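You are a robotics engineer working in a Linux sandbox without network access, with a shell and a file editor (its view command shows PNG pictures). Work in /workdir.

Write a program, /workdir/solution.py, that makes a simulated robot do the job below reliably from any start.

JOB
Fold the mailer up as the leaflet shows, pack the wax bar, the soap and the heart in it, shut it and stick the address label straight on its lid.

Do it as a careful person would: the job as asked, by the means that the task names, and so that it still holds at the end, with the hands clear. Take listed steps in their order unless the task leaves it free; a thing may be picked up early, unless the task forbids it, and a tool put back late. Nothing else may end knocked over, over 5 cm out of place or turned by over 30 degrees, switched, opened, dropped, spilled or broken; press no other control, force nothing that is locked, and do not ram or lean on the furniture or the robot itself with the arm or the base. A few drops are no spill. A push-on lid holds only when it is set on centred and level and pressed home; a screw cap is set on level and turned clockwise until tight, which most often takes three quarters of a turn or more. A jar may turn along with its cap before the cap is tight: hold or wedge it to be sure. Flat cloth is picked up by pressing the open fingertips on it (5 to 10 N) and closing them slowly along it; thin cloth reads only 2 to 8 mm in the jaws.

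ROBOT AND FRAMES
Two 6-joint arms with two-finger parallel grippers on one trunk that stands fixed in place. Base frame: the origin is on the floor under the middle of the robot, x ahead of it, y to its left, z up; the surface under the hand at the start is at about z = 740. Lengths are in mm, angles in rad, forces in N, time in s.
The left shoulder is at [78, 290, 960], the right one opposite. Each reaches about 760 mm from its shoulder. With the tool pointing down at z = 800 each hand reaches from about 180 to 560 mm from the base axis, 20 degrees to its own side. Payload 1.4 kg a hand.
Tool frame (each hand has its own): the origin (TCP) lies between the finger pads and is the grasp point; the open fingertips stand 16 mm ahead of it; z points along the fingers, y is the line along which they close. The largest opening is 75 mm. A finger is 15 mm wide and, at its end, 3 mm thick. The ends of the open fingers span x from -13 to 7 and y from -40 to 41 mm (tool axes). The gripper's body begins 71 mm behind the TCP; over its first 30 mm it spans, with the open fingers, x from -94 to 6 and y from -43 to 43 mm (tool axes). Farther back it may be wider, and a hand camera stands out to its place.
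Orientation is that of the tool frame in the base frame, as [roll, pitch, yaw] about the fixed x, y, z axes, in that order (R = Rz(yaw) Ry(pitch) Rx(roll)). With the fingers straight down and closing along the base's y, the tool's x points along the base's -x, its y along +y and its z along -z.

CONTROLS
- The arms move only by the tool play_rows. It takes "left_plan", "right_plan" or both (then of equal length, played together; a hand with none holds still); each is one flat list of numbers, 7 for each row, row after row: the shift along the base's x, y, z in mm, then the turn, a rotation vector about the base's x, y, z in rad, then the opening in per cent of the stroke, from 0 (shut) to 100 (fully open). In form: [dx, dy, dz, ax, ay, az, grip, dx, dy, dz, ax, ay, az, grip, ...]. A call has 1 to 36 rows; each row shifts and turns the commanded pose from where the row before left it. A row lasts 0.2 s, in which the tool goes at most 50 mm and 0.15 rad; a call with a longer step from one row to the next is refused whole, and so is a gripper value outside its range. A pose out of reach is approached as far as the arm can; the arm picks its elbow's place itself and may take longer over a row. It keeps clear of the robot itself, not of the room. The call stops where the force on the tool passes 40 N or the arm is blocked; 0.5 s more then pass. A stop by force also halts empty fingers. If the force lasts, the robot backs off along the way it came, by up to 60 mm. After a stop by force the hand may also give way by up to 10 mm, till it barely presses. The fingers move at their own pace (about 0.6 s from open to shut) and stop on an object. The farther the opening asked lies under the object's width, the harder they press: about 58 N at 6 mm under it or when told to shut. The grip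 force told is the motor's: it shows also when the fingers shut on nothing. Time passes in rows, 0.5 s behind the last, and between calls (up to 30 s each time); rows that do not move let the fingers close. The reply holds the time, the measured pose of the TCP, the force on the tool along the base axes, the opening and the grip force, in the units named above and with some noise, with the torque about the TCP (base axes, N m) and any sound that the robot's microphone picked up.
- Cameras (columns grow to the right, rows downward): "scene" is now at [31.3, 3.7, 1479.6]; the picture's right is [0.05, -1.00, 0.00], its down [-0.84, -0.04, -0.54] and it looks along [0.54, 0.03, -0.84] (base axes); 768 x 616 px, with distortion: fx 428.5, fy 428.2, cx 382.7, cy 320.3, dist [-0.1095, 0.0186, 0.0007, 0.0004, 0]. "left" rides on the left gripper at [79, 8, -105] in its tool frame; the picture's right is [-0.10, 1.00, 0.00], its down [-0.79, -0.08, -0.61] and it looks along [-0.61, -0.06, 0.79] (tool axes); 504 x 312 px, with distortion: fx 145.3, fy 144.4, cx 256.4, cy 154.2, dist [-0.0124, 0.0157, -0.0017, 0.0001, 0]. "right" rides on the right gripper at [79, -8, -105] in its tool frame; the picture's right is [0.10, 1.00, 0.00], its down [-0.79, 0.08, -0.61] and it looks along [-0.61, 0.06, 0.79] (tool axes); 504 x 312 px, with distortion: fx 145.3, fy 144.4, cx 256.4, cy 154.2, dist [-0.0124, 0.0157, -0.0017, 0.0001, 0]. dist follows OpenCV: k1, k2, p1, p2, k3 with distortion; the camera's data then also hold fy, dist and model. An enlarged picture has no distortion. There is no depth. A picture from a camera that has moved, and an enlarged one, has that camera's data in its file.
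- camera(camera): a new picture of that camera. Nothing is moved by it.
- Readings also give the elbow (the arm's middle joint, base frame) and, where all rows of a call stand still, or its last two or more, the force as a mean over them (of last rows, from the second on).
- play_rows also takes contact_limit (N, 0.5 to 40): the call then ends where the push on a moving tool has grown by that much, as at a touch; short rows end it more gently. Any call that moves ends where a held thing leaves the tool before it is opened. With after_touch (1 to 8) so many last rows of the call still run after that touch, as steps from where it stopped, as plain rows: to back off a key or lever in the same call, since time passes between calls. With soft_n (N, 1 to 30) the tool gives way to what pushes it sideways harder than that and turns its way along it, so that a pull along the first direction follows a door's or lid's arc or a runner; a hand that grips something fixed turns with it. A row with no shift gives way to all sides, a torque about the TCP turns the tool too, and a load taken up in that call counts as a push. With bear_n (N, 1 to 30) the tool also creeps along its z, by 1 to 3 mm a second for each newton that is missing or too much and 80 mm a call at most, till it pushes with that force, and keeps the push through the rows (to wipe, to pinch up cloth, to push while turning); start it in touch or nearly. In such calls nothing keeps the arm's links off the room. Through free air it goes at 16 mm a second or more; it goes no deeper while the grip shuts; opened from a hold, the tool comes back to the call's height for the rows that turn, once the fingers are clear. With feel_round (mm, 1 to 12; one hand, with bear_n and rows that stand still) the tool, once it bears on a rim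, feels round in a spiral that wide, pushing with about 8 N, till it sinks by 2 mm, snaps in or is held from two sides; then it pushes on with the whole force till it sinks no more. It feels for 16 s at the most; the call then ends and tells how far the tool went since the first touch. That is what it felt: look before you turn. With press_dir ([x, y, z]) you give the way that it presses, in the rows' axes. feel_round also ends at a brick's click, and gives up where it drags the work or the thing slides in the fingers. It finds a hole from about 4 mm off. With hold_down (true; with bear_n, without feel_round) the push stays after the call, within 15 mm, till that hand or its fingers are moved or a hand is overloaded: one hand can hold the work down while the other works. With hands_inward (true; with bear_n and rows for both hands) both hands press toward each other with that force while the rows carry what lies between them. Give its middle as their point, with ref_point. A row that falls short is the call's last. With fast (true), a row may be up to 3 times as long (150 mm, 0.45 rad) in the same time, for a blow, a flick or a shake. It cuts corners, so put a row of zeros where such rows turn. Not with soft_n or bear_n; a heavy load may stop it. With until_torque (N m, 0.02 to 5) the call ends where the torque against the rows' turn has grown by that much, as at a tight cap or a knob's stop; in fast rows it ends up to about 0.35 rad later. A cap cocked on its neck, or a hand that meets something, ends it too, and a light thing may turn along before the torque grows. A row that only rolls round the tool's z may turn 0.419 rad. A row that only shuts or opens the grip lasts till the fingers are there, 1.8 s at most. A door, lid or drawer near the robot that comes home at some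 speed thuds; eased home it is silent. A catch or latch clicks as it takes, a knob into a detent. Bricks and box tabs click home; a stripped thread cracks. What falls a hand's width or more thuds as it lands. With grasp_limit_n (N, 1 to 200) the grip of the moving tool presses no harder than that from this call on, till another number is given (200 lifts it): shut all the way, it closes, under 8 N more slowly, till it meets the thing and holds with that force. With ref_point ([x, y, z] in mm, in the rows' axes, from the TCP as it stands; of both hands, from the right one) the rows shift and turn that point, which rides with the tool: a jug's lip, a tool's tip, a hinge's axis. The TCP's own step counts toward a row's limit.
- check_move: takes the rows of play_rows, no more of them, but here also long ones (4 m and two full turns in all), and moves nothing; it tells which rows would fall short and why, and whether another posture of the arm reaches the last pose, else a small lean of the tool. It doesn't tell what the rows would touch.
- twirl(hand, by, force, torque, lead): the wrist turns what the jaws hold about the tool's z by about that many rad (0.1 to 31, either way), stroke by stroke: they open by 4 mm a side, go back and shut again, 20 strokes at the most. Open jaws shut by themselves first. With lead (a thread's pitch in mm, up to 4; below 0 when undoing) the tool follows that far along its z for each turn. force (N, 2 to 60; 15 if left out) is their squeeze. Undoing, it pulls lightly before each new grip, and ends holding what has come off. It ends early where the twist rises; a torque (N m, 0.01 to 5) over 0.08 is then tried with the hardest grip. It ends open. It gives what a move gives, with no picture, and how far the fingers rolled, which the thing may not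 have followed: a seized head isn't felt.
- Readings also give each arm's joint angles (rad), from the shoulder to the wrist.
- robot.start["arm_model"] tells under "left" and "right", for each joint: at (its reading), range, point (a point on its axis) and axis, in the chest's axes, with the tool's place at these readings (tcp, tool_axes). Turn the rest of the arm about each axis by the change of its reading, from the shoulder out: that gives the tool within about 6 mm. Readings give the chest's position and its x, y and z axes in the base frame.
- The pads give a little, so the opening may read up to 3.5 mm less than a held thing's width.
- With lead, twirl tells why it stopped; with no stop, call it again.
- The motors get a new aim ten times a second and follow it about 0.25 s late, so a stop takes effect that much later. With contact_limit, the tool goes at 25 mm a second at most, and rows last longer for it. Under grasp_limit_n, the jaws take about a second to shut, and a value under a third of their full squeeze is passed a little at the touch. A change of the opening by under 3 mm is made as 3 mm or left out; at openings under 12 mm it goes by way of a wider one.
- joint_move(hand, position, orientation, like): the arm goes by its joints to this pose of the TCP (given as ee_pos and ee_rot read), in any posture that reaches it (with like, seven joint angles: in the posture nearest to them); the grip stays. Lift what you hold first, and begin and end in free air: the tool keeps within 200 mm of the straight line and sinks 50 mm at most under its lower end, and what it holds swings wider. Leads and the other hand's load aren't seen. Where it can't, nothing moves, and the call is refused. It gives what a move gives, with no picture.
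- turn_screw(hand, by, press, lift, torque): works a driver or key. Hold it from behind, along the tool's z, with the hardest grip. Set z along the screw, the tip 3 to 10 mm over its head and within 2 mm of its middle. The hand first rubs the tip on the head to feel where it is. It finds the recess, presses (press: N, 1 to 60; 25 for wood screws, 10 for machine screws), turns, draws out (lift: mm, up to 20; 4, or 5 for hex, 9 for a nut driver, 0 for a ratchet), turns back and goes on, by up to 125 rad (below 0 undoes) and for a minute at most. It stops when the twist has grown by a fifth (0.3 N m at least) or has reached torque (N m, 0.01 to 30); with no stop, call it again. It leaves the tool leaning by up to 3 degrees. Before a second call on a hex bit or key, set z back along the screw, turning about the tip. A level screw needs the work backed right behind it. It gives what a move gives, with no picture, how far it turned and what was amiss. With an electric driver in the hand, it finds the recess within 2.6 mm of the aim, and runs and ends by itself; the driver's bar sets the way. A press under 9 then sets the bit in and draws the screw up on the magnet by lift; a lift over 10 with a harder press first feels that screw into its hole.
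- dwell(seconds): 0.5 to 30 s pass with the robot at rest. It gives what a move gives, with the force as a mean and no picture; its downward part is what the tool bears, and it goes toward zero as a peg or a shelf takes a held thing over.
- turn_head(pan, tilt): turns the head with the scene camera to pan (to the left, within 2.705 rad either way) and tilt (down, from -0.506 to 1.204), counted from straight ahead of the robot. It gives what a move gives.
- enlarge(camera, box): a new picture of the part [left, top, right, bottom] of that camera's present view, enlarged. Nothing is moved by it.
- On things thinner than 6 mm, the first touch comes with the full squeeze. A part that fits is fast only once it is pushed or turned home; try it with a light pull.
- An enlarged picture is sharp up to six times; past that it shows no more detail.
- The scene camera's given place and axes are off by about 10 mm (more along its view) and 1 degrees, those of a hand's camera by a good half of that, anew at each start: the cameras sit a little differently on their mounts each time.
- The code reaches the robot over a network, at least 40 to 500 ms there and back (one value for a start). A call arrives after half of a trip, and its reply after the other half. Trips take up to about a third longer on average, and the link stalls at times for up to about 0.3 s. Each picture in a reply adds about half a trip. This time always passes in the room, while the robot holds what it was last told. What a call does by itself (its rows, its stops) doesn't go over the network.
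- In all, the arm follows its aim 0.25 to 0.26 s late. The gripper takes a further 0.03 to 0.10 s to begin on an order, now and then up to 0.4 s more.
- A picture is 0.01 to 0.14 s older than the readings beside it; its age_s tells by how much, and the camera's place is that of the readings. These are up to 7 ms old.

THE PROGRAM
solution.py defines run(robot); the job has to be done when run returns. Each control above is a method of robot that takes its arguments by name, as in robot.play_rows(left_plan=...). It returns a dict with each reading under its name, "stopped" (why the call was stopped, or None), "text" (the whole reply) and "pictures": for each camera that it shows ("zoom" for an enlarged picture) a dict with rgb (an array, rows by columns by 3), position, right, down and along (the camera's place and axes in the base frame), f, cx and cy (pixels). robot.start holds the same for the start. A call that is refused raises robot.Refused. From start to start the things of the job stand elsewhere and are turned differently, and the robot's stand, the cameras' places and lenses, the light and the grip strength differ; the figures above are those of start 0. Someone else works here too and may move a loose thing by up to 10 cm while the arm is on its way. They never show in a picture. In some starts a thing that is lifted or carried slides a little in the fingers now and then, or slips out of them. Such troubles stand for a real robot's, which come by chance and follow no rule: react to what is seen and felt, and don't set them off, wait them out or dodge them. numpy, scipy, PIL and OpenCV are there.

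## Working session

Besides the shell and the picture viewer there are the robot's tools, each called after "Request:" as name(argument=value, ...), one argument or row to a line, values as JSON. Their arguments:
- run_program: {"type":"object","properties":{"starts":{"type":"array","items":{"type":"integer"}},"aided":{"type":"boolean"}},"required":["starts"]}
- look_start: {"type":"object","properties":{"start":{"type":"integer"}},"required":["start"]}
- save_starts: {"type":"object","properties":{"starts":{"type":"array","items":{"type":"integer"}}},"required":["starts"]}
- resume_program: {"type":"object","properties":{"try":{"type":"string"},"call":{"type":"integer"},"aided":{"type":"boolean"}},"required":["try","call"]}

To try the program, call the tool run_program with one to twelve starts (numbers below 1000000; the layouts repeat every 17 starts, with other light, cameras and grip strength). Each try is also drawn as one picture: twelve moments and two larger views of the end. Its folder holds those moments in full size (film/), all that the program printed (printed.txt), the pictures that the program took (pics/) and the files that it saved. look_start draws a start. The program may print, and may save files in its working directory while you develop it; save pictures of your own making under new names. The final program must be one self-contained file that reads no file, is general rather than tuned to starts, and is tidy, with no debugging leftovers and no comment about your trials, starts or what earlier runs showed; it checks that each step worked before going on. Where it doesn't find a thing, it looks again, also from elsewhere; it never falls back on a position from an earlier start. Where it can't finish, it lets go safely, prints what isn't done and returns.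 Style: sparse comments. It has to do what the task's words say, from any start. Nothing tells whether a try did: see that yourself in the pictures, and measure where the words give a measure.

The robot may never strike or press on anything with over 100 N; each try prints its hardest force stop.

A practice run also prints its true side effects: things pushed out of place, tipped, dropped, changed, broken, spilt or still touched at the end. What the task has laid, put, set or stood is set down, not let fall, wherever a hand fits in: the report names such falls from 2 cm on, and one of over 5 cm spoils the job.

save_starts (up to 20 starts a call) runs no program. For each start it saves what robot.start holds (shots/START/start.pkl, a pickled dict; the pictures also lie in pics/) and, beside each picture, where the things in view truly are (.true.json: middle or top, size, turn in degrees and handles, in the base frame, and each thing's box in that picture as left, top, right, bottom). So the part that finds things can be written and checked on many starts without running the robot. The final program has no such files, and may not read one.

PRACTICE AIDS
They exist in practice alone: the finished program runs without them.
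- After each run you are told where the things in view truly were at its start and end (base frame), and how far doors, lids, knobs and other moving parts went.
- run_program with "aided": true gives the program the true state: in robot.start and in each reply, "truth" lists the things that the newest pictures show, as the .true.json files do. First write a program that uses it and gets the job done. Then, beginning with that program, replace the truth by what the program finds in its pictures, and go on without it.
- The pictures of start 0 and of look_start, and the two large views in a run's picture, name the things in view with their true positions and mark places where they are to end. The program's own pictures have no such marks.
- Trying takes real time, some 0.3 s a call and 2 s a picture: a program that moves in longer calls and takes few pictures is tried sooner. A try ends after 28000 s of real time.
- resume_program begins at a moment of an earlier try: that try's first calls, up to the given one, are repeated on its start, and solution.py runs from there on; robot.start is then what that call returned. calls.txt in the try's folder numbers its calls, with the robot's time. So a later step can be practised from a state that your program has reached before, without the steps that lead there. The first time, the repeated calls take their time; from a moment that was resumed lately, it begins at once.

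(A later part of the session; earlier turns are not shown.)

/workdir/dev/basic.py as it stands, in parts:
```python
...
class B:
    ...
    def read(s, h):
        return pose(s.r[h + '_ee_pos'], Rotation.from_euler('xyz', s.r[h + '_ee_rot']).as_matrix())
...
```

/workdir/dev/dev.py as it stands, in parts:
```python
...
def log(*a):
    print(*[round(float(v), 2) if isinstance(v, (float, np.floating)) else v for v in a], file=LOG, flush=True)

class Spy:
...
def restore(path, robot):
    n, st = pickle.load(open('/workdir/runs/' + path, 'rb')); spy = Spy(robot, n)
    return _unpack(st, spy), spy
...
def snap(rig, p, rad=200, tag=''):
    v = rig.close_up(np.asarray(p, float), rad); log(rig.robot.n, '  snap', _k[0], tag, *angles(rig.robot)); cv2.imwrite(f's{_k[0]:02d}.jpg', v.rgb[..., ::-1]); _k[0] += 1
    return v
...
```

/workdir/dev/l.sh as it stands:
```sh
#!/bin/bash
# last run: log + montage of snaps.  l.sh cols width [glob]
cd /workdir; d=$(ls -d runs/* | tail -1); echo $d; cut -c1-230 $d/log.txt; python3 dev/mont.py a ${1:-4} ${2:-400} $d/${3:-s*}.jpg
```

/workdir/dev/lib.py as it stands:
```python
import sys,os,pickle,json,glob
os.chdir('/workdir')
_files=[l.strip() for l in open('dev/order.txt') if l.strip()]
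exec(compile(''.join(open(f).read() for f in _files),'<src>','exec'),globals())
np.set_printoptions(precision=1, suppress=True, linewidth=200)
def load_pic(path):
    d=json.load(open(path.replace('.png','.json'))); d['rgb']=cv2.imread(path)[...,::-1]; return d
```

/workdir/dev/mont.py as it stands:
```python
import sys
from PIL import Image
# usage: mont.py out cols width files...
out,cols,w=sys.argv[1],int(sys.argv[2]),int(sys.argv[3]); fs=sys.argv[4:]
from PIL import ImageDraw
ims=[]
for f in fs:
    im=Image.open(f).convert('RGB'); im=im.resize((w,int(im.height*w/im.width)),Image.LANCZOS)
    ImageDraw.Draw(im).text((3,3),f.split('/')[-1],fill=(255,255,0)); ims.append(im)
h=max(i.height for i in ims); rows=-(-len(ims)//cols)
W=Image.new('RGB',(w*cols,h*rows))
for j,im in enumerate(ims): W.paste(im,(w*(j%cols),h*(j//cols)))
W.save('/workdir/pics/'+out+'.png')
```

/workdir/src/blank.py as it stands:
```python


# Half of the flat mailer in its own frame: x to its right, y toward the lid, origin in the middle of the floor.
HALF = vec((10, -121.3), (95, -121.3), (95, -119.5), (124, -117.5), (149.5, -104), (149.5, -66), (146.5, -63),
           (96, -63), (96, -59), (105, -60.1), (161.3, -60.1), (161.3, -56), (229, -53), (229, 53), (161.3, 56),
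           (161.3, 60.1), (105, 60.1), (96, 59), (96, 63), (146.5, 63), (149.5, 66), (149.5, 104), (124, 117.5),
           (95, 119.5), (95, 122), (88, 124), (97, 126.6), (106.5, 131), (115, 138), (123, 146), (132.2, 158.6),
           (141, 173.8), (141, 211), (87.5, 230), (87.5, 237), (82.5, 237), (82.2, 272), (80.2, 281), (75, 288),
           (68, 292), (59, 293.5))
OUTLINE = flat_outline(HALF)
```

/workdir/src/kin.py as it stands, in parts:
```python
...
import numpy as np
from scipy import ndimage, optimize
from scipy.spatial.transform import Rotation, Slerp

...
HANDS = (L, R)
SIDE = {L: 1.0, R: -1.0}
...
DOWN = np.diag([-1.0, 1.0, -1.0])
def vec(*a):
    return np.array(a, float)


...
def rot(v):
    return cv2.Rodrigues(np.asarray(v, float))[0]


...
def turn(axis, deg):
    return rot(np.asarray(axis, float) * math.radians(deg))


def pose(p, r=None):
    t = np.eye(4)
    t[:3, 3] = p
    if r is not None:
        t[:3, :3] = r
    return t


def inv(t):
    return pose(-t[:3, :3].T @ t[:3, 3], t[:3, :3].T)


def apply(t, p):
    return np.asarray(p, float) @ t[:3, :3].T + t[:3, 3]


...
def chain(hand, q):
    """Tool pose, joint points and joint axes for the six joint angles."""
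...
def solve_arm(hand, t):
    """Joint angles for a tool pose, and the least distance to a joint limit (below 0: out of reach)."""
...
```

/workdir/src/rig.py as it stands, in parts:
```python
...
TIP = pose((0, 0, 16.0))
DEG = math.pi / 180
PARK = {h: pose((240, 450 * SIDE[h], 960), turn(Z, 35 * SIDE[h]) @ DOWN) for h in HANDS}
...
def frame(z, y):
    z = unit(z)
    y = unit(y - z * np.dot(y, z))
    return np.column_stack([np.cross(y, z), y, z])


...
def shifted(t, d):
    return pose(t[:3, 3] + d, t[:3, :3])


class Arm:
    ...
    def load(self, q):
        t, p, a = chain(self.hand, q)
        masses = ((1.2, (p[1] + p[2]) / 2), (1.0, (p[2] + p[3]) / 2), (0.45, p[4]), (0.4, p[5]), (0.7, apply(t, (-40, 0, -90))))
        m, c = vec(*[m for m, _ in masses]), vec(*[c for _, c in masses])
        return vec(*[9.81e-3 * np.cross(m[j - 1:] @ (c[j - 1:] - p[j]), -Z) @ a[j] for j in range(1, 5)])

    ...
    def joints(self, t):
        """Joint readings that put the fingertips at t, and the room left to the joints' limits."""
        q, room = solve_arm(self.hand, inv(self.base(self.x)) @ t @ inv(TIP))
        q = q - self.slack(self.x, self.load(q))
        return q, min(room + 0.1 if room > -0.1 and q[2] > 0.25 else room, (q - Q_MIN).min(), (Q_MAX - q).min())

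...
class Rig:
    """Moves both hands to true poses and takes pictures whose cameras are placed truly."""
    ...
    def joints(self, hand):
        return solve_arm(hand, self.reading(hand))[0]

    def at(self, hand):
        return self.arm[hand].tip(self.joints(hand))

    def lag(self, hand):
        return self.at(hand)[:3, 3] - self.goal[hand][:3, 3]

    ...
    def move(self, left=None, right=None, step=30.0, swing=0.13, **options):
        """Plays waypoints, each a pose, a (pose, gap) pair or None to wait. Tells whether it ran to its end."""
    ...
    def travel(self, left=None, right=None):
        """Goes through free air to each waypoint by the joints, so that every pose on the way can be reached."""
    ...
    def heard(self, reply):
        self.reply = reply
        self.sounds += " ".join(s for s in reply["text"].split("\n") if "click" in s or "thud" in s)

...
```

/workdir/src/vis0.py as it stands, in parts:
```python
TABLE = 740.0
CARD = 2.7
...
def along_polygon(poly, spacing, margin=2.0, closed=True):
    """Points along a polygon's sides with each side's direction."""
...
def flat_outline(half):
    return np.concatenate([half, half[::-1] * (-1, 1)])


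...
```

View /workdir/pics/a.png

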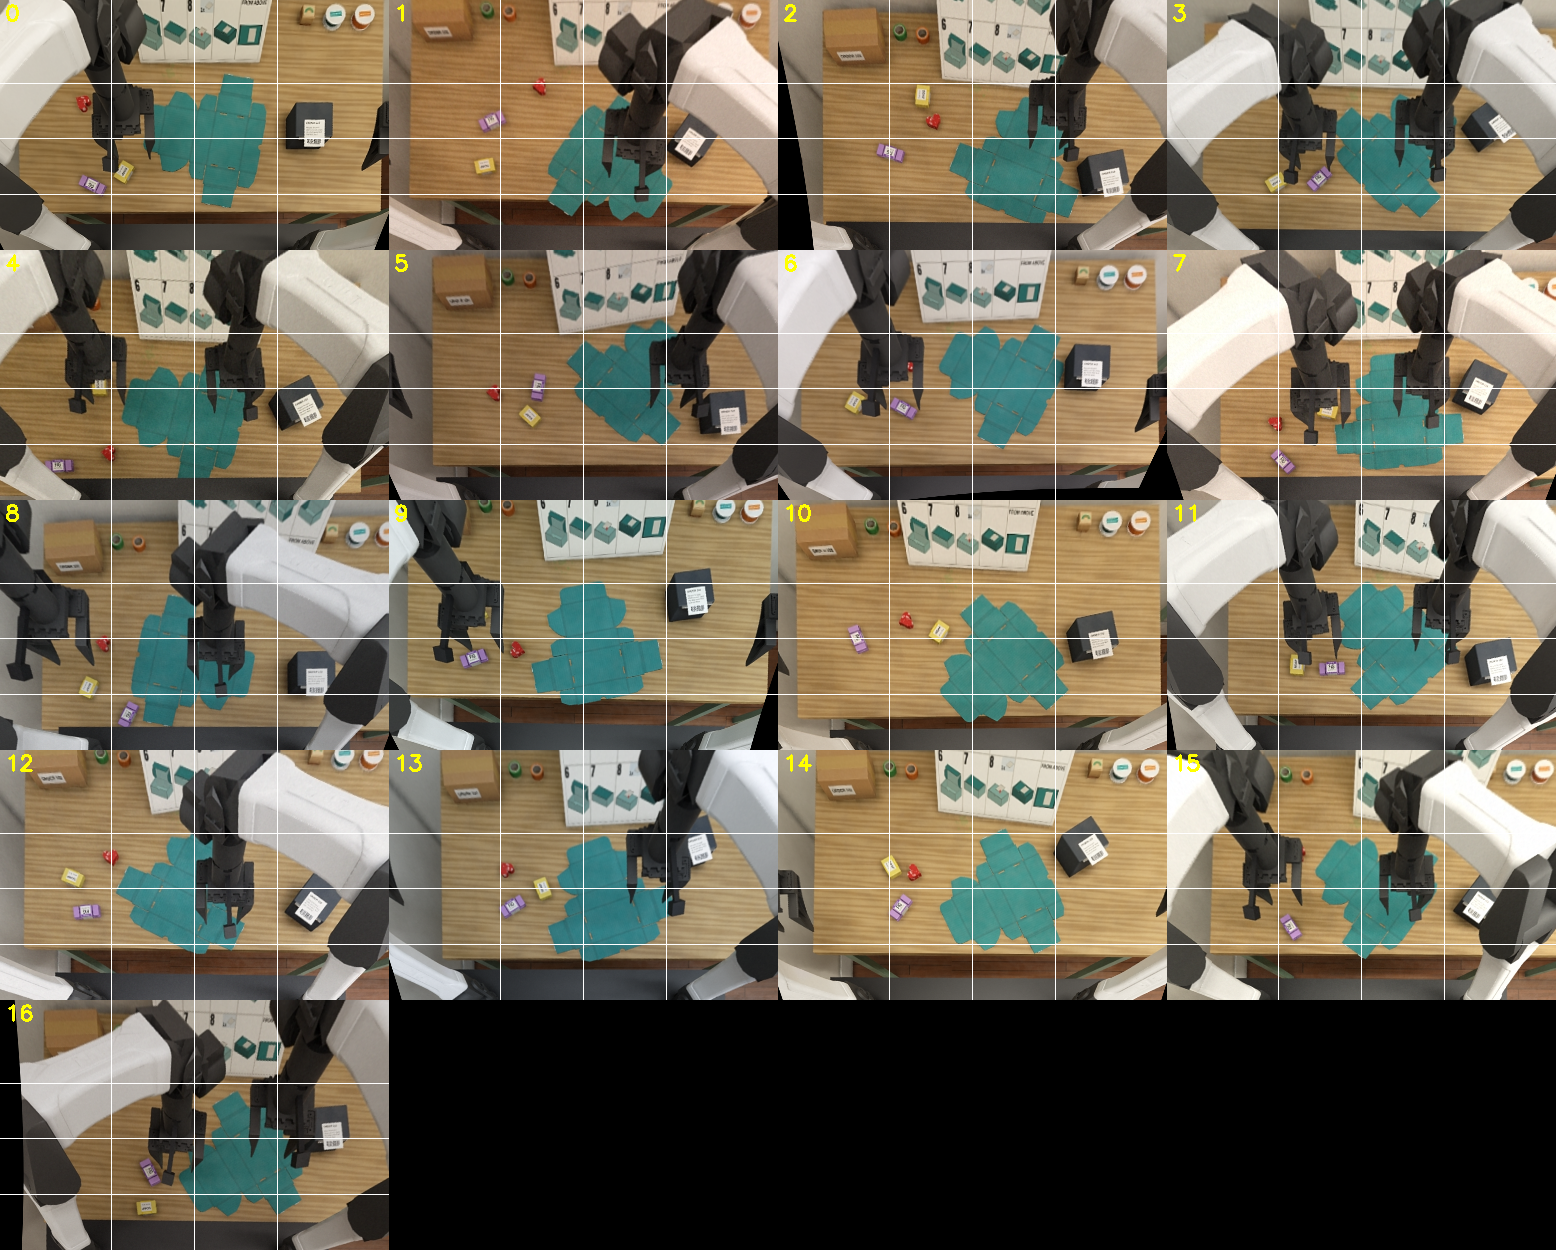

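```bash
cd /workdir && cat > src/model.py <<'E'


class Panel:
    """A stiff piece of the mailer, with its crease, in the flat blank's coordinates."""

    def __init__(self, parent, hinge, out, corners):
        self.parent = parent
        c = vec(*corners)
        self.corners = c if cv2.contourArea(np.float32(c), True) > 0 else c[::-1]
        # The crease's frame: x runs out along the flat panel, y along the crease, z up.
        self.crease = pose((*hinge, CARD / 2), frame(Z, np.cross(Z, (*out, 0))))
        side = np.roll(self.corners, -1, 0) - self.corners
        self.normals = side[:, ::-1] * (1, -1) / np.linalg.norm(side, axis=1, keepdims=True)
        self.offsets = (self.normals * self.corners).sum(1)
        lo, hi = self.corners.min(0), self.corners.max(0)
        grid = np.mgrid[lo[0] + 3:hi[0]:8, lo[1] + 3:hi[1]:8].reshape(2, -1).T
        dots = np.concatenate([self.corners, along_polygon(self.corners, 5, 0)[0], grid[self.beyond(grid) < 0]])
        self.dots = np.column_stack([dots, np.full(len(dots), CARD / 2)])

    def beyond(self, p):
        return (p[..., :2] @ self.normals.T - self.offsets).max(-1)


def make_panels():
    def both(half):
        return flat_outline(vec(*half))

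    panels = {"floor": Panel(None, (0, 0), (1, 0), both([(98.25, -59), (98.25, 59)])),
              "front": Panel("floor", (0, -59), (0, -1), both([(94.8, -121.3), (94.8, -59)])),
              "back": Panel("floor", (0, 59), (0, 1), both([(94.8, 59), (94.8, 122)])),
              "lid": Panel("back", (0, 122), (0, 1), both([(87.05, 122), (87.05, 236.9)])),
              "tuck": Panel("lid", (0, 236.9), (0, 1), both([(82.5, 236.9), (82.2, 272), (80.2, 281), (75, 288), (68, 292), (59, 293.5)]))}
    ear = vec((94.8, 63), (146.5, 63), (149.5, 66), (149.5, 104), (124, 117.5), (94.8, 119.5))
    wing = vec((87.05, 124), (97, 126.6), (106.5, 131), (115, 138), (123, 146), (132.2, 158.6), (141, 173.8), (141, 211), (87.05, 230))
    for hand in HANDS:
        s = -SIDE[hand]
        for name, parent, x, y, corners in (
                ("front ear", "front", 94.8, -91, ear * (1, -1)), ("back ear", "back", 94.8, 91, ear), ("wing", "lid", 87.05, 192, wing),
                ("outer", "floor", 98.25, 0, [(98.25, -60.1), (161.3, -60.1), (161.3, 60.1), (98.25, 60.1)]),
                ("top", hand + " outer", 161.3, 0, [(161.3, -56), (168.1, -55.7), (168.1, 55.7), (161.3, 56)]),
                ("inner", hand + " top", 168.1, 0, [(168.1, -55.7), (229, -53), (229, 53), (168.1, 55.7)])):
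            panels[hand + " " + name] = Panel(parent, (s * x, y), (s, 0), vec(*corners) * (s, 1))
    return panels


PANELS = make_panels()


class Mailer:
    """Where the mailer lies and how far each crease is folded, in degrees."""

    def __init__(self, place, angles=None):
        self.place = place
        self.angle = dict.fromkeys(PANELS, 0.0) | (angles or {})

    def bent(self, angles):
        return Mailer(self.place, self.angle | angles)

    def poses(self):
        out = {None: self.place}
        for name, p in PANELS.items():
            out[name] = out[p.parent] @ p.crease @ pose((0, 0, 0), turn(Y, -self.angle[name])) @ inv(p.crease)
        return out

    def crease(self, name):
        return self.poses()[PANELS[name].parent] @ PANELS[name].crease

    def dots(self, names=PANELS):
        poses = self.poses()
        return np.concatenate([apply(poses[n], PANELS[n].dots) for n in names])


def hull(points):
    return spatial.ConvexHull(points).equations


def brick(xs, ys, zs):
    return vec(*[(x, y, z) for x in xs for y in ys for z in zs])


FINGER_CUTS = [brick((6, x), (0, y), (z,)) for x, y, z in ((-5, 2, 0), (-31, 5.5, -25), (-64, 15, -50), (-94, 24, -60), (-94, 24, -72))]
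FINGER = [np.concatenate(pair) for pair in zip(FINGER_CUTS, FINGER_CUTS[1:])]
BODY = [brick((-94, 6), (-45, 45), (-72, -97)), brick((61, 97), (-26, 26), (-102, -140)), brick((0, 70), (-14, 14), (-105, -135))]
FINGER_HULLS, BODY_HULLS = [hull(p) for p in FINGER], [hull(p) for p in BODY]


def to_segment(points, a, b):
    s = np.clip((points - a) @ (b - a) / ((b - a) @ (b - a)), 0, 1)
    return np.linalg.norm(points - a - s[:, None] * (b - a), axis=1)


class Shape:
    """The room that one arm takes up with its fingertips at t."""

    def __init__(self, arm, t, gap=0.0):
        q, self.room = arm.joints(t)
        self.t, self.gap = t, gap
        p = apply(t @ inv(chain(arm.hand, q)[0] @ TIP), chain(arm.hand, q)[1])
        self.links = [(apply(t, (-44, 0, -110)), p[4], 33), (p[4], p[3], 43), (p[3], p[2], 45), (p[2], p[1], 50)]

    def distance(self, points, fingers=True):
        """How far each point is from the arm."""
        v = apply(inv(self.t), points)
        d = [(v @ h[:, :3].T + h[:, 3]).max(1) for h in BODY_HULLS]
        if fingers:
            v[:, 1] = np.abs(v[:, 1]) - self.gap / 2
            d += [(v @ h[:, :3].T + h[:, 3]).max(1) for h in FINGER_HULLS]
        return np.min(d + [to_segment(points, a, b) - r for a, b, r in self.links], 0)

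    def balls(self):
        finger = np.concatenate(FINGER_CUTS) + (0, self.gap / 2, 0)
        corners = apply(self.t, np.concatenate([finger, finger * (1, -1, 1), brick((-94, -44, 6), (-45, 0, 45), (-72, -97)), BODY[1]]))
        balls = [(*(a + (b - a) * s), r) for a, b, r in self.links for s in np.linspace(0, 1, 5)]
        return np.concatenate([np.column_stack([corners, np.zeros(len(corners))]), balls])

    def apart(self, other):
        return min((a.distance(b[:, :3]) - b[:, 3]).min() for a, b in ((self, other.balls()), (other, self.balls())))

    def off_table(self):
        b = np.delete(self.balls(), np.r_[0:8, 20:28], 0)
        return (b[:, 2] - b[:, 3]).min() - TABLE

    def off_trunk(self):
        b = self.balls()[:-7]
        return (np.linalg.norm(np.maximum(np.abs(b[:, :3] - (0, 0, 880)) - (150, 420, 25), 0), axis=1) - b[:, 3]).min()
E
sed -i 's/from scipy import ndimage, optimize/from scipy import ndimage, optimize, spatial/; s/import Rotation, Slerp/import Rotation/' src/kin.py
printf 'src/kin.py\nsrc/vis0.py\nsrc/blank.py\nsrc/rig.py\nsrc/model.py\nsrc/calib.py\n' > dev/order.txt
cat > dev/b.sh <<'E'
#!/bin/bash
cd /workdir; cat $(cat dev/order.txt) dev/dev.py "$@" > solution.py; python3 -m py_compile solution.py
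E
cat > dev/t1.py <<'E'
exec(open('/workdir/dev/lib.py').read())
import sys
d='runs/015_start9/pics/'
n,st=pickle.load(open('runs/006_start9/cp_cal.pkl','rb'))
print(sorted(os.listdir(d)), os.listdir('runs/015_start9/film'))
print(open('runs/015_start9/calls.txt').read()[-900:])
E
python3 dev/t1.py
```

```text
['061_zoom.json', '061_zoom.png', '063_zoom.json', '063_zoom.png', '066_zoom.json', '066_zoom.png', '068_zoom.json', '068_zoom.png', '070_zoom.json', '070_zoom.png', '073_zoom.json', '073_zoom.png', '075_zoom.json', '075_zoom.png', '078_zoom.json', '078_zoom.png', '081_zoom.json', '081_zoom.png'] ['09_124s.png', '04_79s.png', '10_124s.png', '01_67s.png', '11_124s.png', '08_93s.png', '05_79s.png', '03_73s.png', '02_67s.png', '07_86s.png', '06_86s.png', '00_60s.png']
 23.3 s camera
18 25.6 s play_rows
19 25.8 s camera
20 29.4 s play_rows
21 29.5 s camera
22 33.4 s play_rows
23 36.1 s play_rows
24 36.2 s camera
25 36.7 s enlarge
26 39.3 s play_rows
27 39.4 s camera
28 43.3 s play_rows
29 43.5 s camera
30 45.6 s play_rows
31 45.8 s camera
32 48.6 s play_rows
33 48.8 s camera
34 51.8 s play_rows
35 51.9 s camera
36 54.1 s play_rows
37 54.3 s camera
38 56.4 s play_rows
39 56.6 s camera
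40 60.0 s play_rows
41 60.1 s camera
42 63.8 s play_rows
43 66.9 s play_rows
44 68.4 s play_rows
45 71.3 s play_rows
46 73.1 s play_rows
47 76.2 s play_rows
48 76.4 s enlarge
49 77.8 s play_rows
50 78.0 s enlarge
51 79.4 s play_rows
52 79.5 s enlarge
53 81.1 s play_rows
54 81.3 s enlarge
55 83.2 s play_rows
56 83.4 s enlarge
57 85.7 s play_rows
58 85.9 s enlarge
59 88.1 s play_rows
60 88.2 s enlarge
61 92.6 s play_rows
62 92.8 s enlarge
63 123.5 s dwell
64 123.7 s enlarge
```

View /workdir/runs/015_start9/film.png

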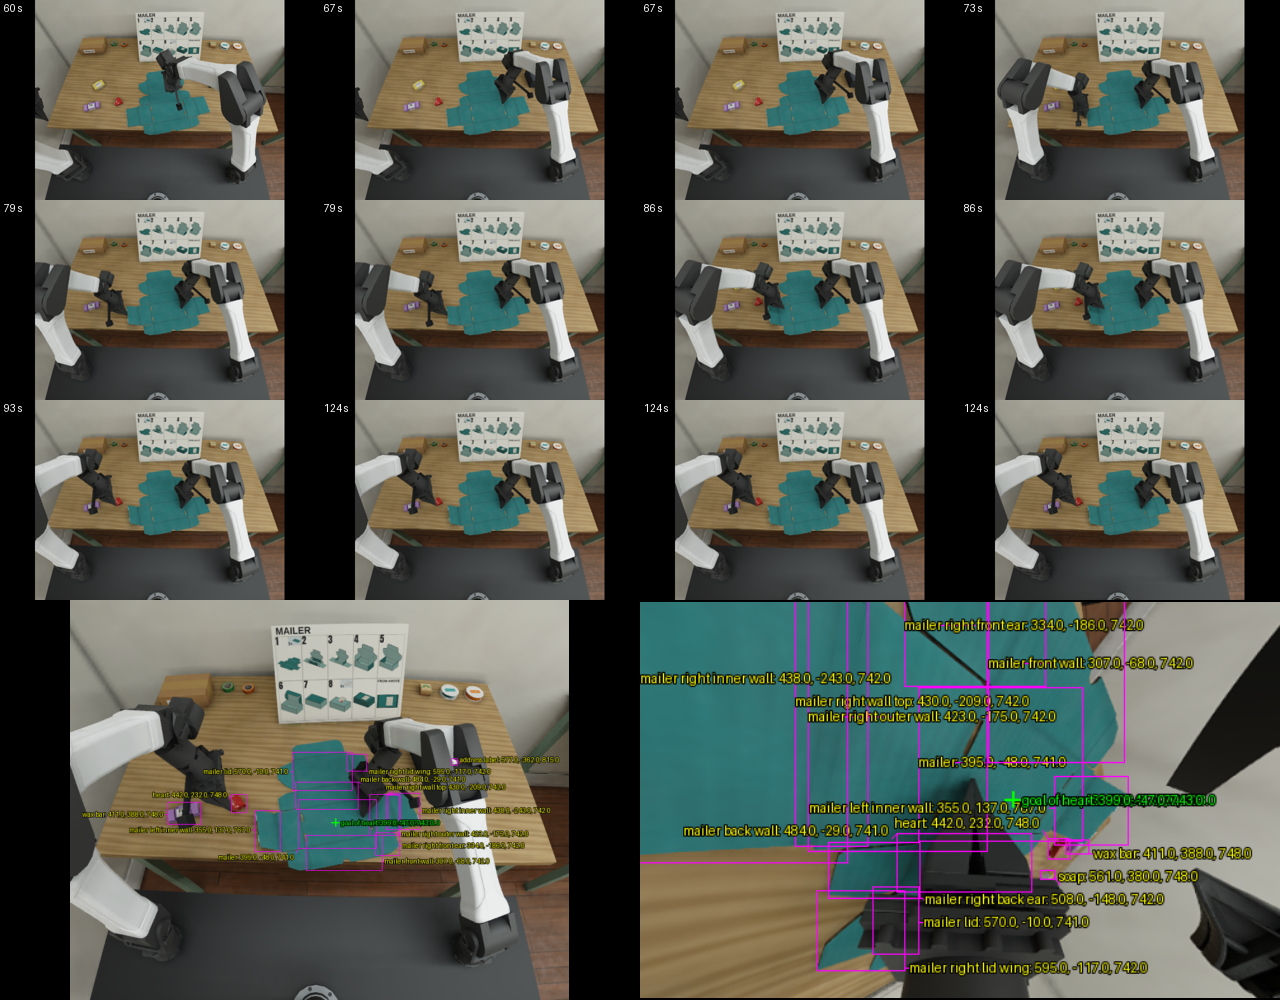

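```bash
cd /workdir && cat > dev/e6.py <<'E'
def run(robot):
    (rig,B),robot=restore('006_start9/cp_cal.pkl',robot)
    m=Mailer(B)
    hold=pose(apply(B,(30,170,0)),turn(Z,40)@turn(X,25)@turn(Y,-15)@DOWN)
    rig.travel(right=shifted(hold,(0,0,60))); rig.move(right=shifted(hold,(0,0,-50)))
    C=m.crease('left wing')
    def P(x,z,el=87,y=0):
        r=frame(vec(-math.cos(el*DEG),0,-math.sin(el*DEG)),X)
        r=max((r,r@turn(Z,180)),key=lambda r:-(C[:3,:3]@r)[0,0])
        t=C@pose(vec(x,y,z-1.35),r)
        s=Shape(rig.arm[L],t)
        if s.room<0.05 or s.apart(Shape(rig.arm[R],hold))<5: log('tight',x,z,el,s.room,s.apart(Shape(rig.arm[R],hold)))
        return (t,0)
    def S(tag):
        p=apply(inv(C),rig.at(L)[:3,3]); log(tag,p,'r',math.hypot(p[0],p[2]),'th',math.degrees(math.atan2(p[2],p[0])),C[:3,:3].T@rig.lag(L)); snap(rig,C[:3,3],100)
    def A(th,r,el=87): return P(r*math.cos(th*DEG),r*math.sin(th*DEG)+1.35,el)
    rig.travel(left=P(62,40)); rig.move(left=[P(61,8),P(60,-4)],step=10)
    rig.move(left=[P(36,0),A(15,36),A(30,36,75)],step=4,swing=0.06); S('lift')
    rig.move(left=[A(45,36,60),A(60,36,55)],step=4,swing=0.06); S('60')
    rig.move(left=[A(90,38,55)],step=4,swing=0.06); S('90')
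    for th in (90,135,170):
        rig.move(left=[A(a,42,55) for a in range(90,th+1,5)],step=5); S(th)
        rig.move(left=[A(a,42,55) for a in range(th,29,-15)],step=15); S('rel')
    rig.move(left=[P(40,80,80),P(-45,80,90),P(-45,25,90)],step=15)
    for x in (10,30):
        rig.move(left=[P(x,25,90)],step=6); S(('back',x))
        rig.move(left=[P(-35,25,90)],step=10); S('rel')
E
dev/b.sh dev/e6.py
```

```text
(no output)
```

Request:
resume_program(
  try="runs/006_start9",
  call=42,
  aided=true,
)

```text
start 9: the program ran to its end; ended at 115 s after 31 calls; force stops 1, the hardest at 40 N; side effects: none; picture: runs/016_start9/film.png
truly, at the start (base frame, mm): mailer middle [396.0, -48.0, 741.0], turned -78.0 degrees; wax bar middle [411.0, 388.0, 748.0], turned -70.0 degrees; mailer inside top [400.0, -48.0, 743.0], turned -78.0 degrees; soap middle [561.0, 380.0, 748.0], turned -51.0 degrees; heart middle [442.0, 232.0, 748.0], turned -10.0 degrees; address label middle [577.0, -362.0, 815.0], turned -81.0 degrees; mailer left inner wall middle [354.0, 146.0, 741.0], turned to 0.0 degrees (shut 90.0, open 0.0); mailer left wall top middle [361.0, 113.0, 741.0], turned to 0.0 degrees (shut 90.0, open 0.0); mailer left outer wall middle [368.0, 79.0, 741.0], turned to -0.0 degrees (shut 90.0, open 0.0); mailer left front ear middle [283.0, 51.0, 741.0], turned to -0.0 degrees (shut 90.0, open 0.0); mailer left back ear middle [457.0, 89.0, 741.0], turned to 0.0 degrees (shut 90.0, open 0.0); mailer right inner wall middle [438.0, -243.0, 741.0], turned to 0.0 degrees (shut 90.0, open 0.0); mailer right front ear middle [334.0, -186.0, 741.0], turned to -0.0 degrees (shut 90.0, open 0.0); mailer left lid wing middle [549.0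, 97.0, 741.0], turned to 0.0 degrees (shut 90.0, open 0.0); mailer right wall top middle [430.0, -210.0, 741.0], turned to 0.0 degrees (shut 90.0, open 0.0); mailer right outer wall middle [423.0, -176.0, 741.0], turned to -0.0 degrees (shut 90.0, open 0.0)
truly, at the end (base frame, mm): mailer middle [392.0, -56.0, 742.0], turned -80.0 degrees; wax bar middle [411.0, 388.0, 748.0], turned -70.0 degrees; mailer inside top [396.0, -56.0, 743.0], turned -80.0 degrees; soap middle [561.0, 380.0, 748.0], turned -51.0 degrees; heart middle [442.0, 232.0, 748.0], turned -10.0 degrees; address label middle [577.0, -362.0, 815.0], turned -81.0 degrees; mailer left lid wing middle [551.0, 84.0, 742.0], turned to 0.0 degrees (shut 90.0, open 0.0); mailer left back ear middle [459.0, 78.0, 742.0], turned to 0.0 degrees (shut 90.0, open 0.0); mailer back wall middle [482.0, -41.0, 742.0], turned to -0.0 degrees (shut 90.0, open 0.0); mailer lid middle [569.0, -25.0, 741.0], turned to 0.0 degrees (shut 90.0, open 0.0); mailer right back ear middle [501.0, -160.0, 742.0], turned to 0.0 degrees (shut 90.0, open 0.0); mailer right lid wing middle [589.0, -134.0, 742.0], turned to 0.0 degrees (shut 90.0, open 0.0); mailer left outer wall middle [370.0, 72.0, 742.0], turned to 0.0 degrees (shut 90.0, open 0.0); mailer left wall top middle [364.0, 106.0, 742.0], turned to 0.0 degrees (shut 90.0, open 0.0); mailer tuck flap middle [653.0, -10.0, 742.0], turned to 0.0 degrees (shut 90.0, open 0.0); mailer right outer wall middle [415.0, -184.0, 742.0], turned to 0.0 degrees (shut 90.0, open 0.0)
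truly, parts that move: mailer left inner wall turns from 90 (shut) to 0 (open) degrees: 0 at the start, 0 to 0 on the way, 0 at the end; mailer left wall top turns from 90 (shut) to 0 (open) degrees: 0 at the start, 0 to 0 on the way, 0 at the end; mailer left outer wall turns from 90 (shut) to 0 (open) degrees: -0 at the start, -0 to -0 on the way, 0 at the end; mailer left front ear turns from 90 (shut) to 0 (open) degrees: -0 at the start, -0 to -0 on the way, -0 at the end; mailer left back ear turns from 90 (shut) to 0 (open) degrees: 0 at the start, 0 to 0 on the way, 0 at the end; mailer right inner wall turns from 90 (shut) to 0 (open) degrees: 0 at the start, 0 to 0 on the way, -0 at the end; mailer right front ear turns from 90 (shut) to 0 (open) degrees: -0 at the start, -0 to -0 on the way, -0 at the end; mailer left lid wing turns from 90 (shut) to 0 (open) degrees: 0 at the start, 0 to 0 on the way, 0 at the end
```

```bash
cd /workdir && dev/l.sh 5 280
```

```text
runs/016_start9
   STOP 44 stopped in row 4 (right hand): the force on the tool passed its limit at 40 N (the readings are from after the stop); the commanded pose is now the me
tight 62 40 87 -0.19 59.57
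tight 61 8 87 -0.16 60.95
tight 60 -4 87 -0.16 61.73
tight 36 0 87 -0.27 40.26
tight 34.77 10.67 87 -0.29 42.61
tight 31.18 19.35 75 -0.06 68.15
lift [34.6  6.2 11.5] r 36.41 th 18.33 [ 3.4  6.2 -6.5]
48   snap 0  {} [([392.0, -56.0, 742.0], -80.0, 0)]
60 [17.  -5.7 28.5] r 33.22 th 59.16 [-1.  -5.7 -2.7]
50   snap 1  {} [([392.0, -56.0, 742.0], -80.0, 0)]
90 [ 3.8 -3.  30.3] r 30.5 th 82.77 [ 3.8 -3.  -7.7]
52   snap 2  {} [([392.0, -56.0, 742.0], -80.0, 0)]
90 [ 1.1 -3.  31.6] r 31.67 th 88.01 [  1.1  -3.  -10.4]
54   snap 3  {} [([392.0, -56.0, 742.0], -80.0, 0)]
rel [20.7 -6.8 30. ] r 36.44 th 55.34 [-15.6  -6.8   9. ]
56   snap 4  {} [([392.0, -56.0, 742.0], -80.0, 0)]
135 [-28.6  -3.4  29.1] r 40.78 th 134.5 [ 1.1 -3.4 -0.6]
58   snap 5  {} [([392.0, -56.0, 742.0], -80.0, 0)]
rel [19.2 -5.8 28. ] r 33.93 th 55.6 [-17.2  -5.8   7. ]
60   snap 6  {} [([392.0, -56.0, 742.0], -80.0, 0)]
170 [-41.   -0.6   5.4] r 41.39 th 172.44 [ 0.3 -0.6 -1.8]
62   snap 7  {} [([392.0, -56.0, 742.0], -80.0, 0)]
   TEXT 63 left hand out of reach, approached as far as the arm can: row 3 (row 3: joint 3 at its end (1 is at the shoulder); short by 9.0 mm and 0.0 rad)
rel [-38.2   1.7   7.2] r 38.85 th 169.27 [0. 0. 0.]
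64   snap 8  {} [([392.0, -56.0, 742.0], -80.0, 0)]
tight 40 80 80 -0.22 57.55
tight -45 80 90 -0.89 13.95
tight -45 25 90 -0.81 -7.1
   TEXT 65 left hand out of reach, approached as far as the arm can: row 8 (row 8: the arm can't take that pose from this posture; short by 7.0 mm and 0.035 rad)
tight 10 25 90 -0.5 20.3
('back', 10) [38.5 41.2 21.4] r 44.05 th 29.03 [28.5 41.2 -2.3]
67   snap 9  {} [([392.0, -56.0, 742.0], -80.0, 0)]
tight -35 25 90 -0.75 2.19
rel [10.1 58.1 20.6] r 22.98 th 63.8 [45.1 58.1 -3. ]
69   snap 10  {} [([392.0, -56.0, 742.0], -80.0, 0)]
tight 30 25 90 -0.39 33.88
('back', 30) [49.5 33.6 21.8] r 54.06 th 23.75 [19.5 33.6 -1.9]
71   snap 11  {} [([392.0, -56.0, 742.0], -80.0, 0)]
tight -35 25 90 -0.75 2.19
rel [ 9.6 58.9 19.4] r 21.67 th 63.66 [44.6 58.9 -4.2]
73   snap 12  {} [([392.0, -56.0, 742.0], -80.0, 0)]
```

View /workdir/pics/a.png

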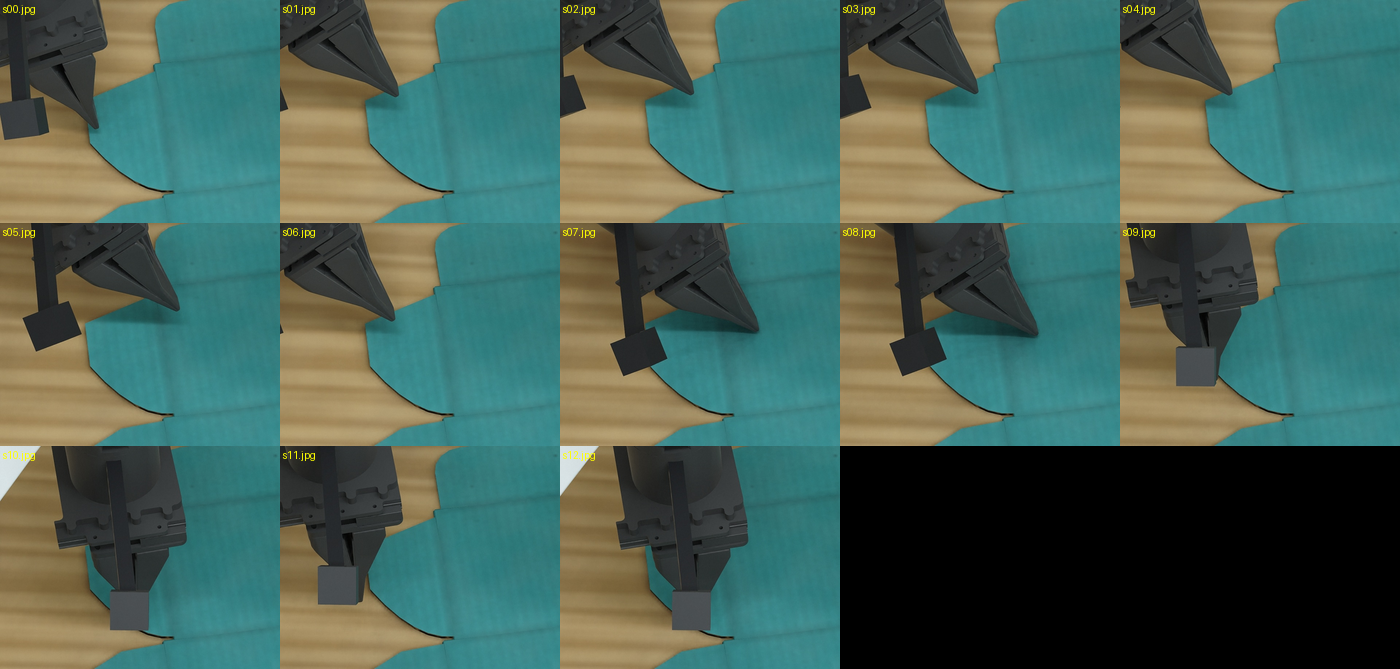

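```bash
cd /workdir && cat > dev/e7.py <<'E'
def run(robot):
    (rig,B),robot=restore('006_start9/cp_cal.pkl',robot)
    D=[]
    def rec(h):
        r=rig.reply; D.append((h,solve_arm(h,rig.sent[h])[0],rig.joints(h),vec(*r[h+'_joint angles']),vec(*r[h+'_force']),vec(*r[h+'_ft_torque'])))
    rng=np.random.default_rng(0)
    for h,p,r in ((R,(70,0),turn(Z,40)@turn(X,30)),(L,(-80,0),turn(Z,-40)),(L,(-40,60),turn(Z,-90)@turn(Y,-25))):
        t=pose(apply(B,(*p,0)),r@DOWN)
        rig.travel(**{h:shifted(t,(0,0,60))}); rec(h); rig.move(**{h:shifted(t,(0,0,10))}); rec(h)
        for i in range(9):
            d=rng.normal(size=6)*(5,5,8,.05,.05,.08); d[2]-=30
            rig.move(**{h:[pose(t[:3,3]+d[:3],rot(d[3:])@t[:3,:3]),None,None,None]}); rec(h)
        rig.move(**{h:shifted(t,(0,0,60))}); rec(h)
        rig.travel(**{h:PARK[h]}); rec(h)
    pickle.dump(D,open('D.pkl','wb')); log(rig.reply['text'])
E
dev/b.sh dev/e7.py
```

```text
(no output)
```

Request:
resume_program(
  try="runs/006_start9",
  call=42,
  aided=true,
)

```text
start 9: the program ran to its end; ended at 139 s after 39 calls; force stops 0; side effects: none; picture: runs/017_start9/film.png
truly, at the start (base frame, mm): mailer middle [396.0, -48.0, 741.0], turned -78.0 degrees; wax bar middle [411.0, 388.0, 748.0], turned -70.0 degrees; mailer inside top [400.0, -48.0, 743.0], turned -78.0 degrees; soap middle [561.0, 380.0, 748.0], turned -51.0 degrees; heart middle [442.0, 232.0, 748.0], turned -10.0 degrees; address label middle [577.0, -362.0, 815.0], turned -81.0 degrees; mailer left inner wall middle [354.0, 146.0, 741.0], turned to 0.0 degrees (shut 90.0, open 0.0); mailer left wall top middle [361.0, 113.0, 741.0], turned to 0.0 degrees (shut 90.0, open 0.0); mailer left outer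 wall middle [368.0, 79.0, 741.0], turned to -0.0 degrees (shut 90.0, open 0.0); mailer left front ear middle [283.0, 51.0, 741.0], turned to -0.0 degrees (shut 90.0, open 0.0); mailer left back ear middle [457.0, 89.0, 741.0], turned to 0.0 degrees (shut 90.0, open 0.0); mailer right inner wall middle [438.0, -243.0, 741.0], turned to 0.0 degrees (shut 90.0, open 0.0); mailer right front ear middle [334.0, -186.0, 741.0], turned to -0.0 degrees (shut 90.0, open 0.0); mailer left lid wing middle [549.0, 97.0, 741.0], turned to 0.0 degrees (shut 90.0, open 0.0); mailer right wall top middle [430.0, -210.0, 741.0], turned to 0.0 degrees (shut 90.0, open 0.0); mailer right outer wall middle [423.0, -176.0, 741.0], turned to -0.0 degrees (shut 90.0, open 0.0)
truly, at the end (base frame, mm): mailer middle [401.0, -54.0, 742.0], turned -78.0 degrees; wax bar middle [411.0, 388.0, 748.0], turned -70.0 degrees; mailer inside top [405.0, -53.0, 743.0], turned -78.0 degrees; soap middle [561.0, 380.0, 748.0], turned -51.0 degrees; heart middle [442.0, 232.0, 748.0], turned -10.0 degrees; address label middle [577.0, -362.0, 815.0], turned -81.0 degrees; mailer right front ear middle [340.0, -191.0, 742.0], turned to 0.0 degrees (shut 90.0, open 0.0); mailer right inner wall middle [443.0, -249.0, 742.0], turned to -0.0 degrees (shut 90.0, open 0.0); mailer right wall top middle [436.0, -215.0, 742.0], turned to -0.0 degrees (shut 90.0, open 0.0); mailer right outer wall middle [429.0, -181.0, 742.0], turned to 0.0 degrees (shut 90.0, open 0.0); mailer left inner wall middle [360.0, 141.0, 742.0], turned to -0.0 degrees (shut 90.0, open 0.0); mailer left wall top middle [367.0, 107.0, 742.0], turned to -0.0 degrees (shut 90.0, open 0.0); label feeder middle [617.0, -355.0, 777.0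], turned -81.0 degrees
truly, parts that move: mailer left inner wall turns from 90 (shut) to 0 (open) degrees: 0 at the start, 0 to 0 on the way, -0 at the end; mailer left wall top turns from 90 (shut) to 0 (open) degrees: 0 at the start, 0 to 0 on the way, -0 at the end; mailer left outer wall turns from 90 (shut) to 0 (open) degrees: -0 at the start, -0 to -0 on the way, 0 at the end; mailer left front ear turns from 90 (shut) to 0 (open) degrees: -0 at the start, -0 to -0 on the way, 0 at the end; mailer left back ear turns from 90 (shut) to 0 (open) degrees: 0 at the start, 0 to 0 on the way, 0 at the end; mailer right inner wall turns from 90 (shut) to 0 (open) degrees: 0 at the start, 0 to 0 on the way, -0 at the end; mailer right front ear turns from 90 (shut) to 0 (open) degrees: -0 at the start, -0 to -0 on the way, 0 at the end; mailer left lid wing turns from 90 (shut) to 0 (open) degrees: 0 at the start, 0 to 0 on the way, 0 at the end
```

```bash
cd /workdir && cat runs/017*/log.txt | cut -c1-200 && cat > dev/t2.py <<'E'
exec(open('/workdir/dev/lib.py').read())
np.set_printoptions(precision=2)
D=pickle.load(open(sorted(glob.glob('runs/*/D.pkl'))[-1],'rb'))
T=[];E=[]
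for h,qc,q,qr,f,m in D:
    t,p,a=chain(h,q)
    J=np.vstack([np.cross(a,(t[:3,3]-p)/1000).T,a.T])
    T.append(J.T@np.r_[f,m]); E.append(q-qc)
T=np.array(T);E=np.array(E)
for j in range(6):
    c=np.polyfit(E[:,j],T[:,j],1); print(j,c,np.std(T[:,j]-np.polyval(c,E[:,j])),np.std(T[:,j]))
for d,t,e in list(zip(D,T,E))[:14]: print(d[4],t,np.degrees(e))
E
python3 dev/t2.py
```

```text
time_s: 139.0
left_ee_pos: [235.9, 451.7, 978.8]
left_ee_rot: [3.105, -0.01, -2.47]
left_force: [1.7, 3.0, 2.0]
left_ft_torque: [-0.06, 0.03, -0.03]
left_grip_width: 0.0
left_gripper_force: 43.0
left_joint angles: [-0.682, 0.024, 0.0, 1.808, 1.319, 1.607, -0.012]
left_elbow: [80.0, 317.0, 1224.0]
right_ee_pos: [227.5, -460.8, 976.2]
right_ee_rot: [-3.135, 0.056, 2.552]
right_force: [-0.4, 0.5, 0.1]
right_ft_torque: [-0.04, -0.01, 0.01]
right_grip_width: 0.0
right_gripper_force: 43.0
right_joint angles: [-0.738, -0.038, 0.0, 1.871, 1.253, 1.571, -0.148]
right_elbow: [67.2, -307.0, 1224.1]
left joints allow a turn about the tool's z of: [2.094, -2.094]
chest position: [-0.1, 0.0, 960.1]
chest axes: [[1.0, 0.0, 0.0], [0.0, 1.0, 0.0], [0.0, 0.0, 1.0]]
head pan, tilt: [0.002, 1.052]
0 [54.64 -0.08] 0.2730442318343547 0.5811236456672394
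1 [76.44  0.07] 0.7179983703901204 2.383498024229616
2 [63.97 -0.62] 0.697385493707668 1.1897563771509339
3 [7.66 0.09] 0.5096324095568577 0.5981811452138112
4 [ 8.45 -0.02] 0.12307510683570323 0.1791112382482032
5 [8.24 0.01] 0.07112288799304067 0.09960375239907948
[-1.4 -0.1  0.7] [ 0.25 -0.06  0.31  0.35 -0.01  0.03] [-0.41  0.2   0.05 -0.45  0.28  0.15]
[-1.8 -0.7  1.1] [ 0.11 -0.02  0.5   0.52 -0.01  0.03] [-0.2  -0.19 -0.26  0.3   0.28  0.19]
[ 2.  -1.6  9.2] [-0.95 -3.65 -1.78  0.42 -0.26  0.16] [-0.73 -2.78 -0.85  3.72 -1.04  0.73]
[-1.7 -4.1 12.5] [-1.15 -4.08 -0.84  1.59 -0.25  0.18] [-1.35 -3.81 -0.42  6.14 -1.56  0.14]
[ 4.7 -2.6 16.3] [-1.7  -6.66 -3.66  0.32 -0.43  0.16] [-1.36 -4.38 -2.07  4.87 -1.51  0.15]
[ 0.2 -4.  11.2] [-1.43 -3.81 -1.17  1.13 -0.09  0.22] [-1.24 -3.83 -0.08  4.65 -0.73  0.96]
[-0.8 -3.6 13.2] [-1.19 -4.52 -1.26  1.43 -0.4   0.25] [-1.18 -3.92 -0.31  5.35 -2.28  0.42]
[ 4.1 -1.8  9.8] [-1.39 -4.2  -2.42  0.15 -0.24  0.16] [-1.02 -3.22 -1.54  4.16 -1.33  1.13]
[ 3.2 -1.7 10. ] [-1.19 -4.14 -2.28  0.21 -0.29  0.16] [-1.06 -2.5  -1.23  3.46 -1.73  0.9 ]
[-0.8 -3.5  9. ] [-1.12 -3.01 -0.6   1.35 -0.07  0.14] [-0.95 -2.93  0.07  4.48 -1.19  0.68]
[ 2.9 -2.8  9.5] [-1.57 -3.92 -1.89  0.48 -0.05  0.08] [-0.98 -2.53 -0.61  5.81 -1.07  0.26]
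[ 5.   1.3 -0.6] [-0.44 -0.56 -1.51 -1.2   0.06 -0.11] [-0.14  0.29 -0.71  0.82  0.48 -0.43]
[ 2.  -2.3  1.2] [-0.03 -0.16 -0.97 -0.66  0.08 -0.08] [ 0.23 -0.33  0.69 -0.54 -0.1   0.07]
[-3.2  2.6  0.5] [ 0.09  0.37  1.18  1.   -0.01 -0.05] [ 0.24 -0.7   0.67  0.13  0.09  0.07]
```

```bash
cd /workdir
cat > dev/e8.py <<'E'
def run(robot):
    robot=Spy(robot); rig=Rig(robot)
    rig.travel((PARK[L],0),(PARK[R],0))
    D=[]
    rng=np.random.default_rng(0)
    for i in range(40):
        if i%5==0:
            T={h:pose(vec(rng.uniform(280,450),SIDE[h]*rng.uniform(150,300),rng.uniform(900,950)),turn(Z,-30*SIDE[h]+rng.normal()*20)@turn(Y,-rng.uniform(0,40))@DOWN) for h in HANDS}
        else:
            a=(1,.5,.2,.1)[i%5-1]
            T={h:pose(T[h][:3,3]+rng.normal(size=3)*15*a,rot(rng.normal(size=3)*.1*a)@T[h][:3,:3]) for h in HANDS}
        q0={h:solve_arm(h,rig.sent[h])[0] for h in HANDS}; r0={h:rig.joints(h) for h in HANDS}
        rig.travel(T[L],T[R])
        r1={h:rig.joints(h) for h in HANDS}
        if i%5==0: rig.heard(robot.dwell(seconds=2))
        for h in HANDS: D.append((h,q0[h],solve_arm(h,rig.sent[h])[0],r0[h],r1[h],rig.joints(h),rig.arm[h].load(r1[h])))
    pickle.dump(D,open('D.pkl','wb'))
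E
dev/b.sh dev/e8.py
```

```text
(no output)
```

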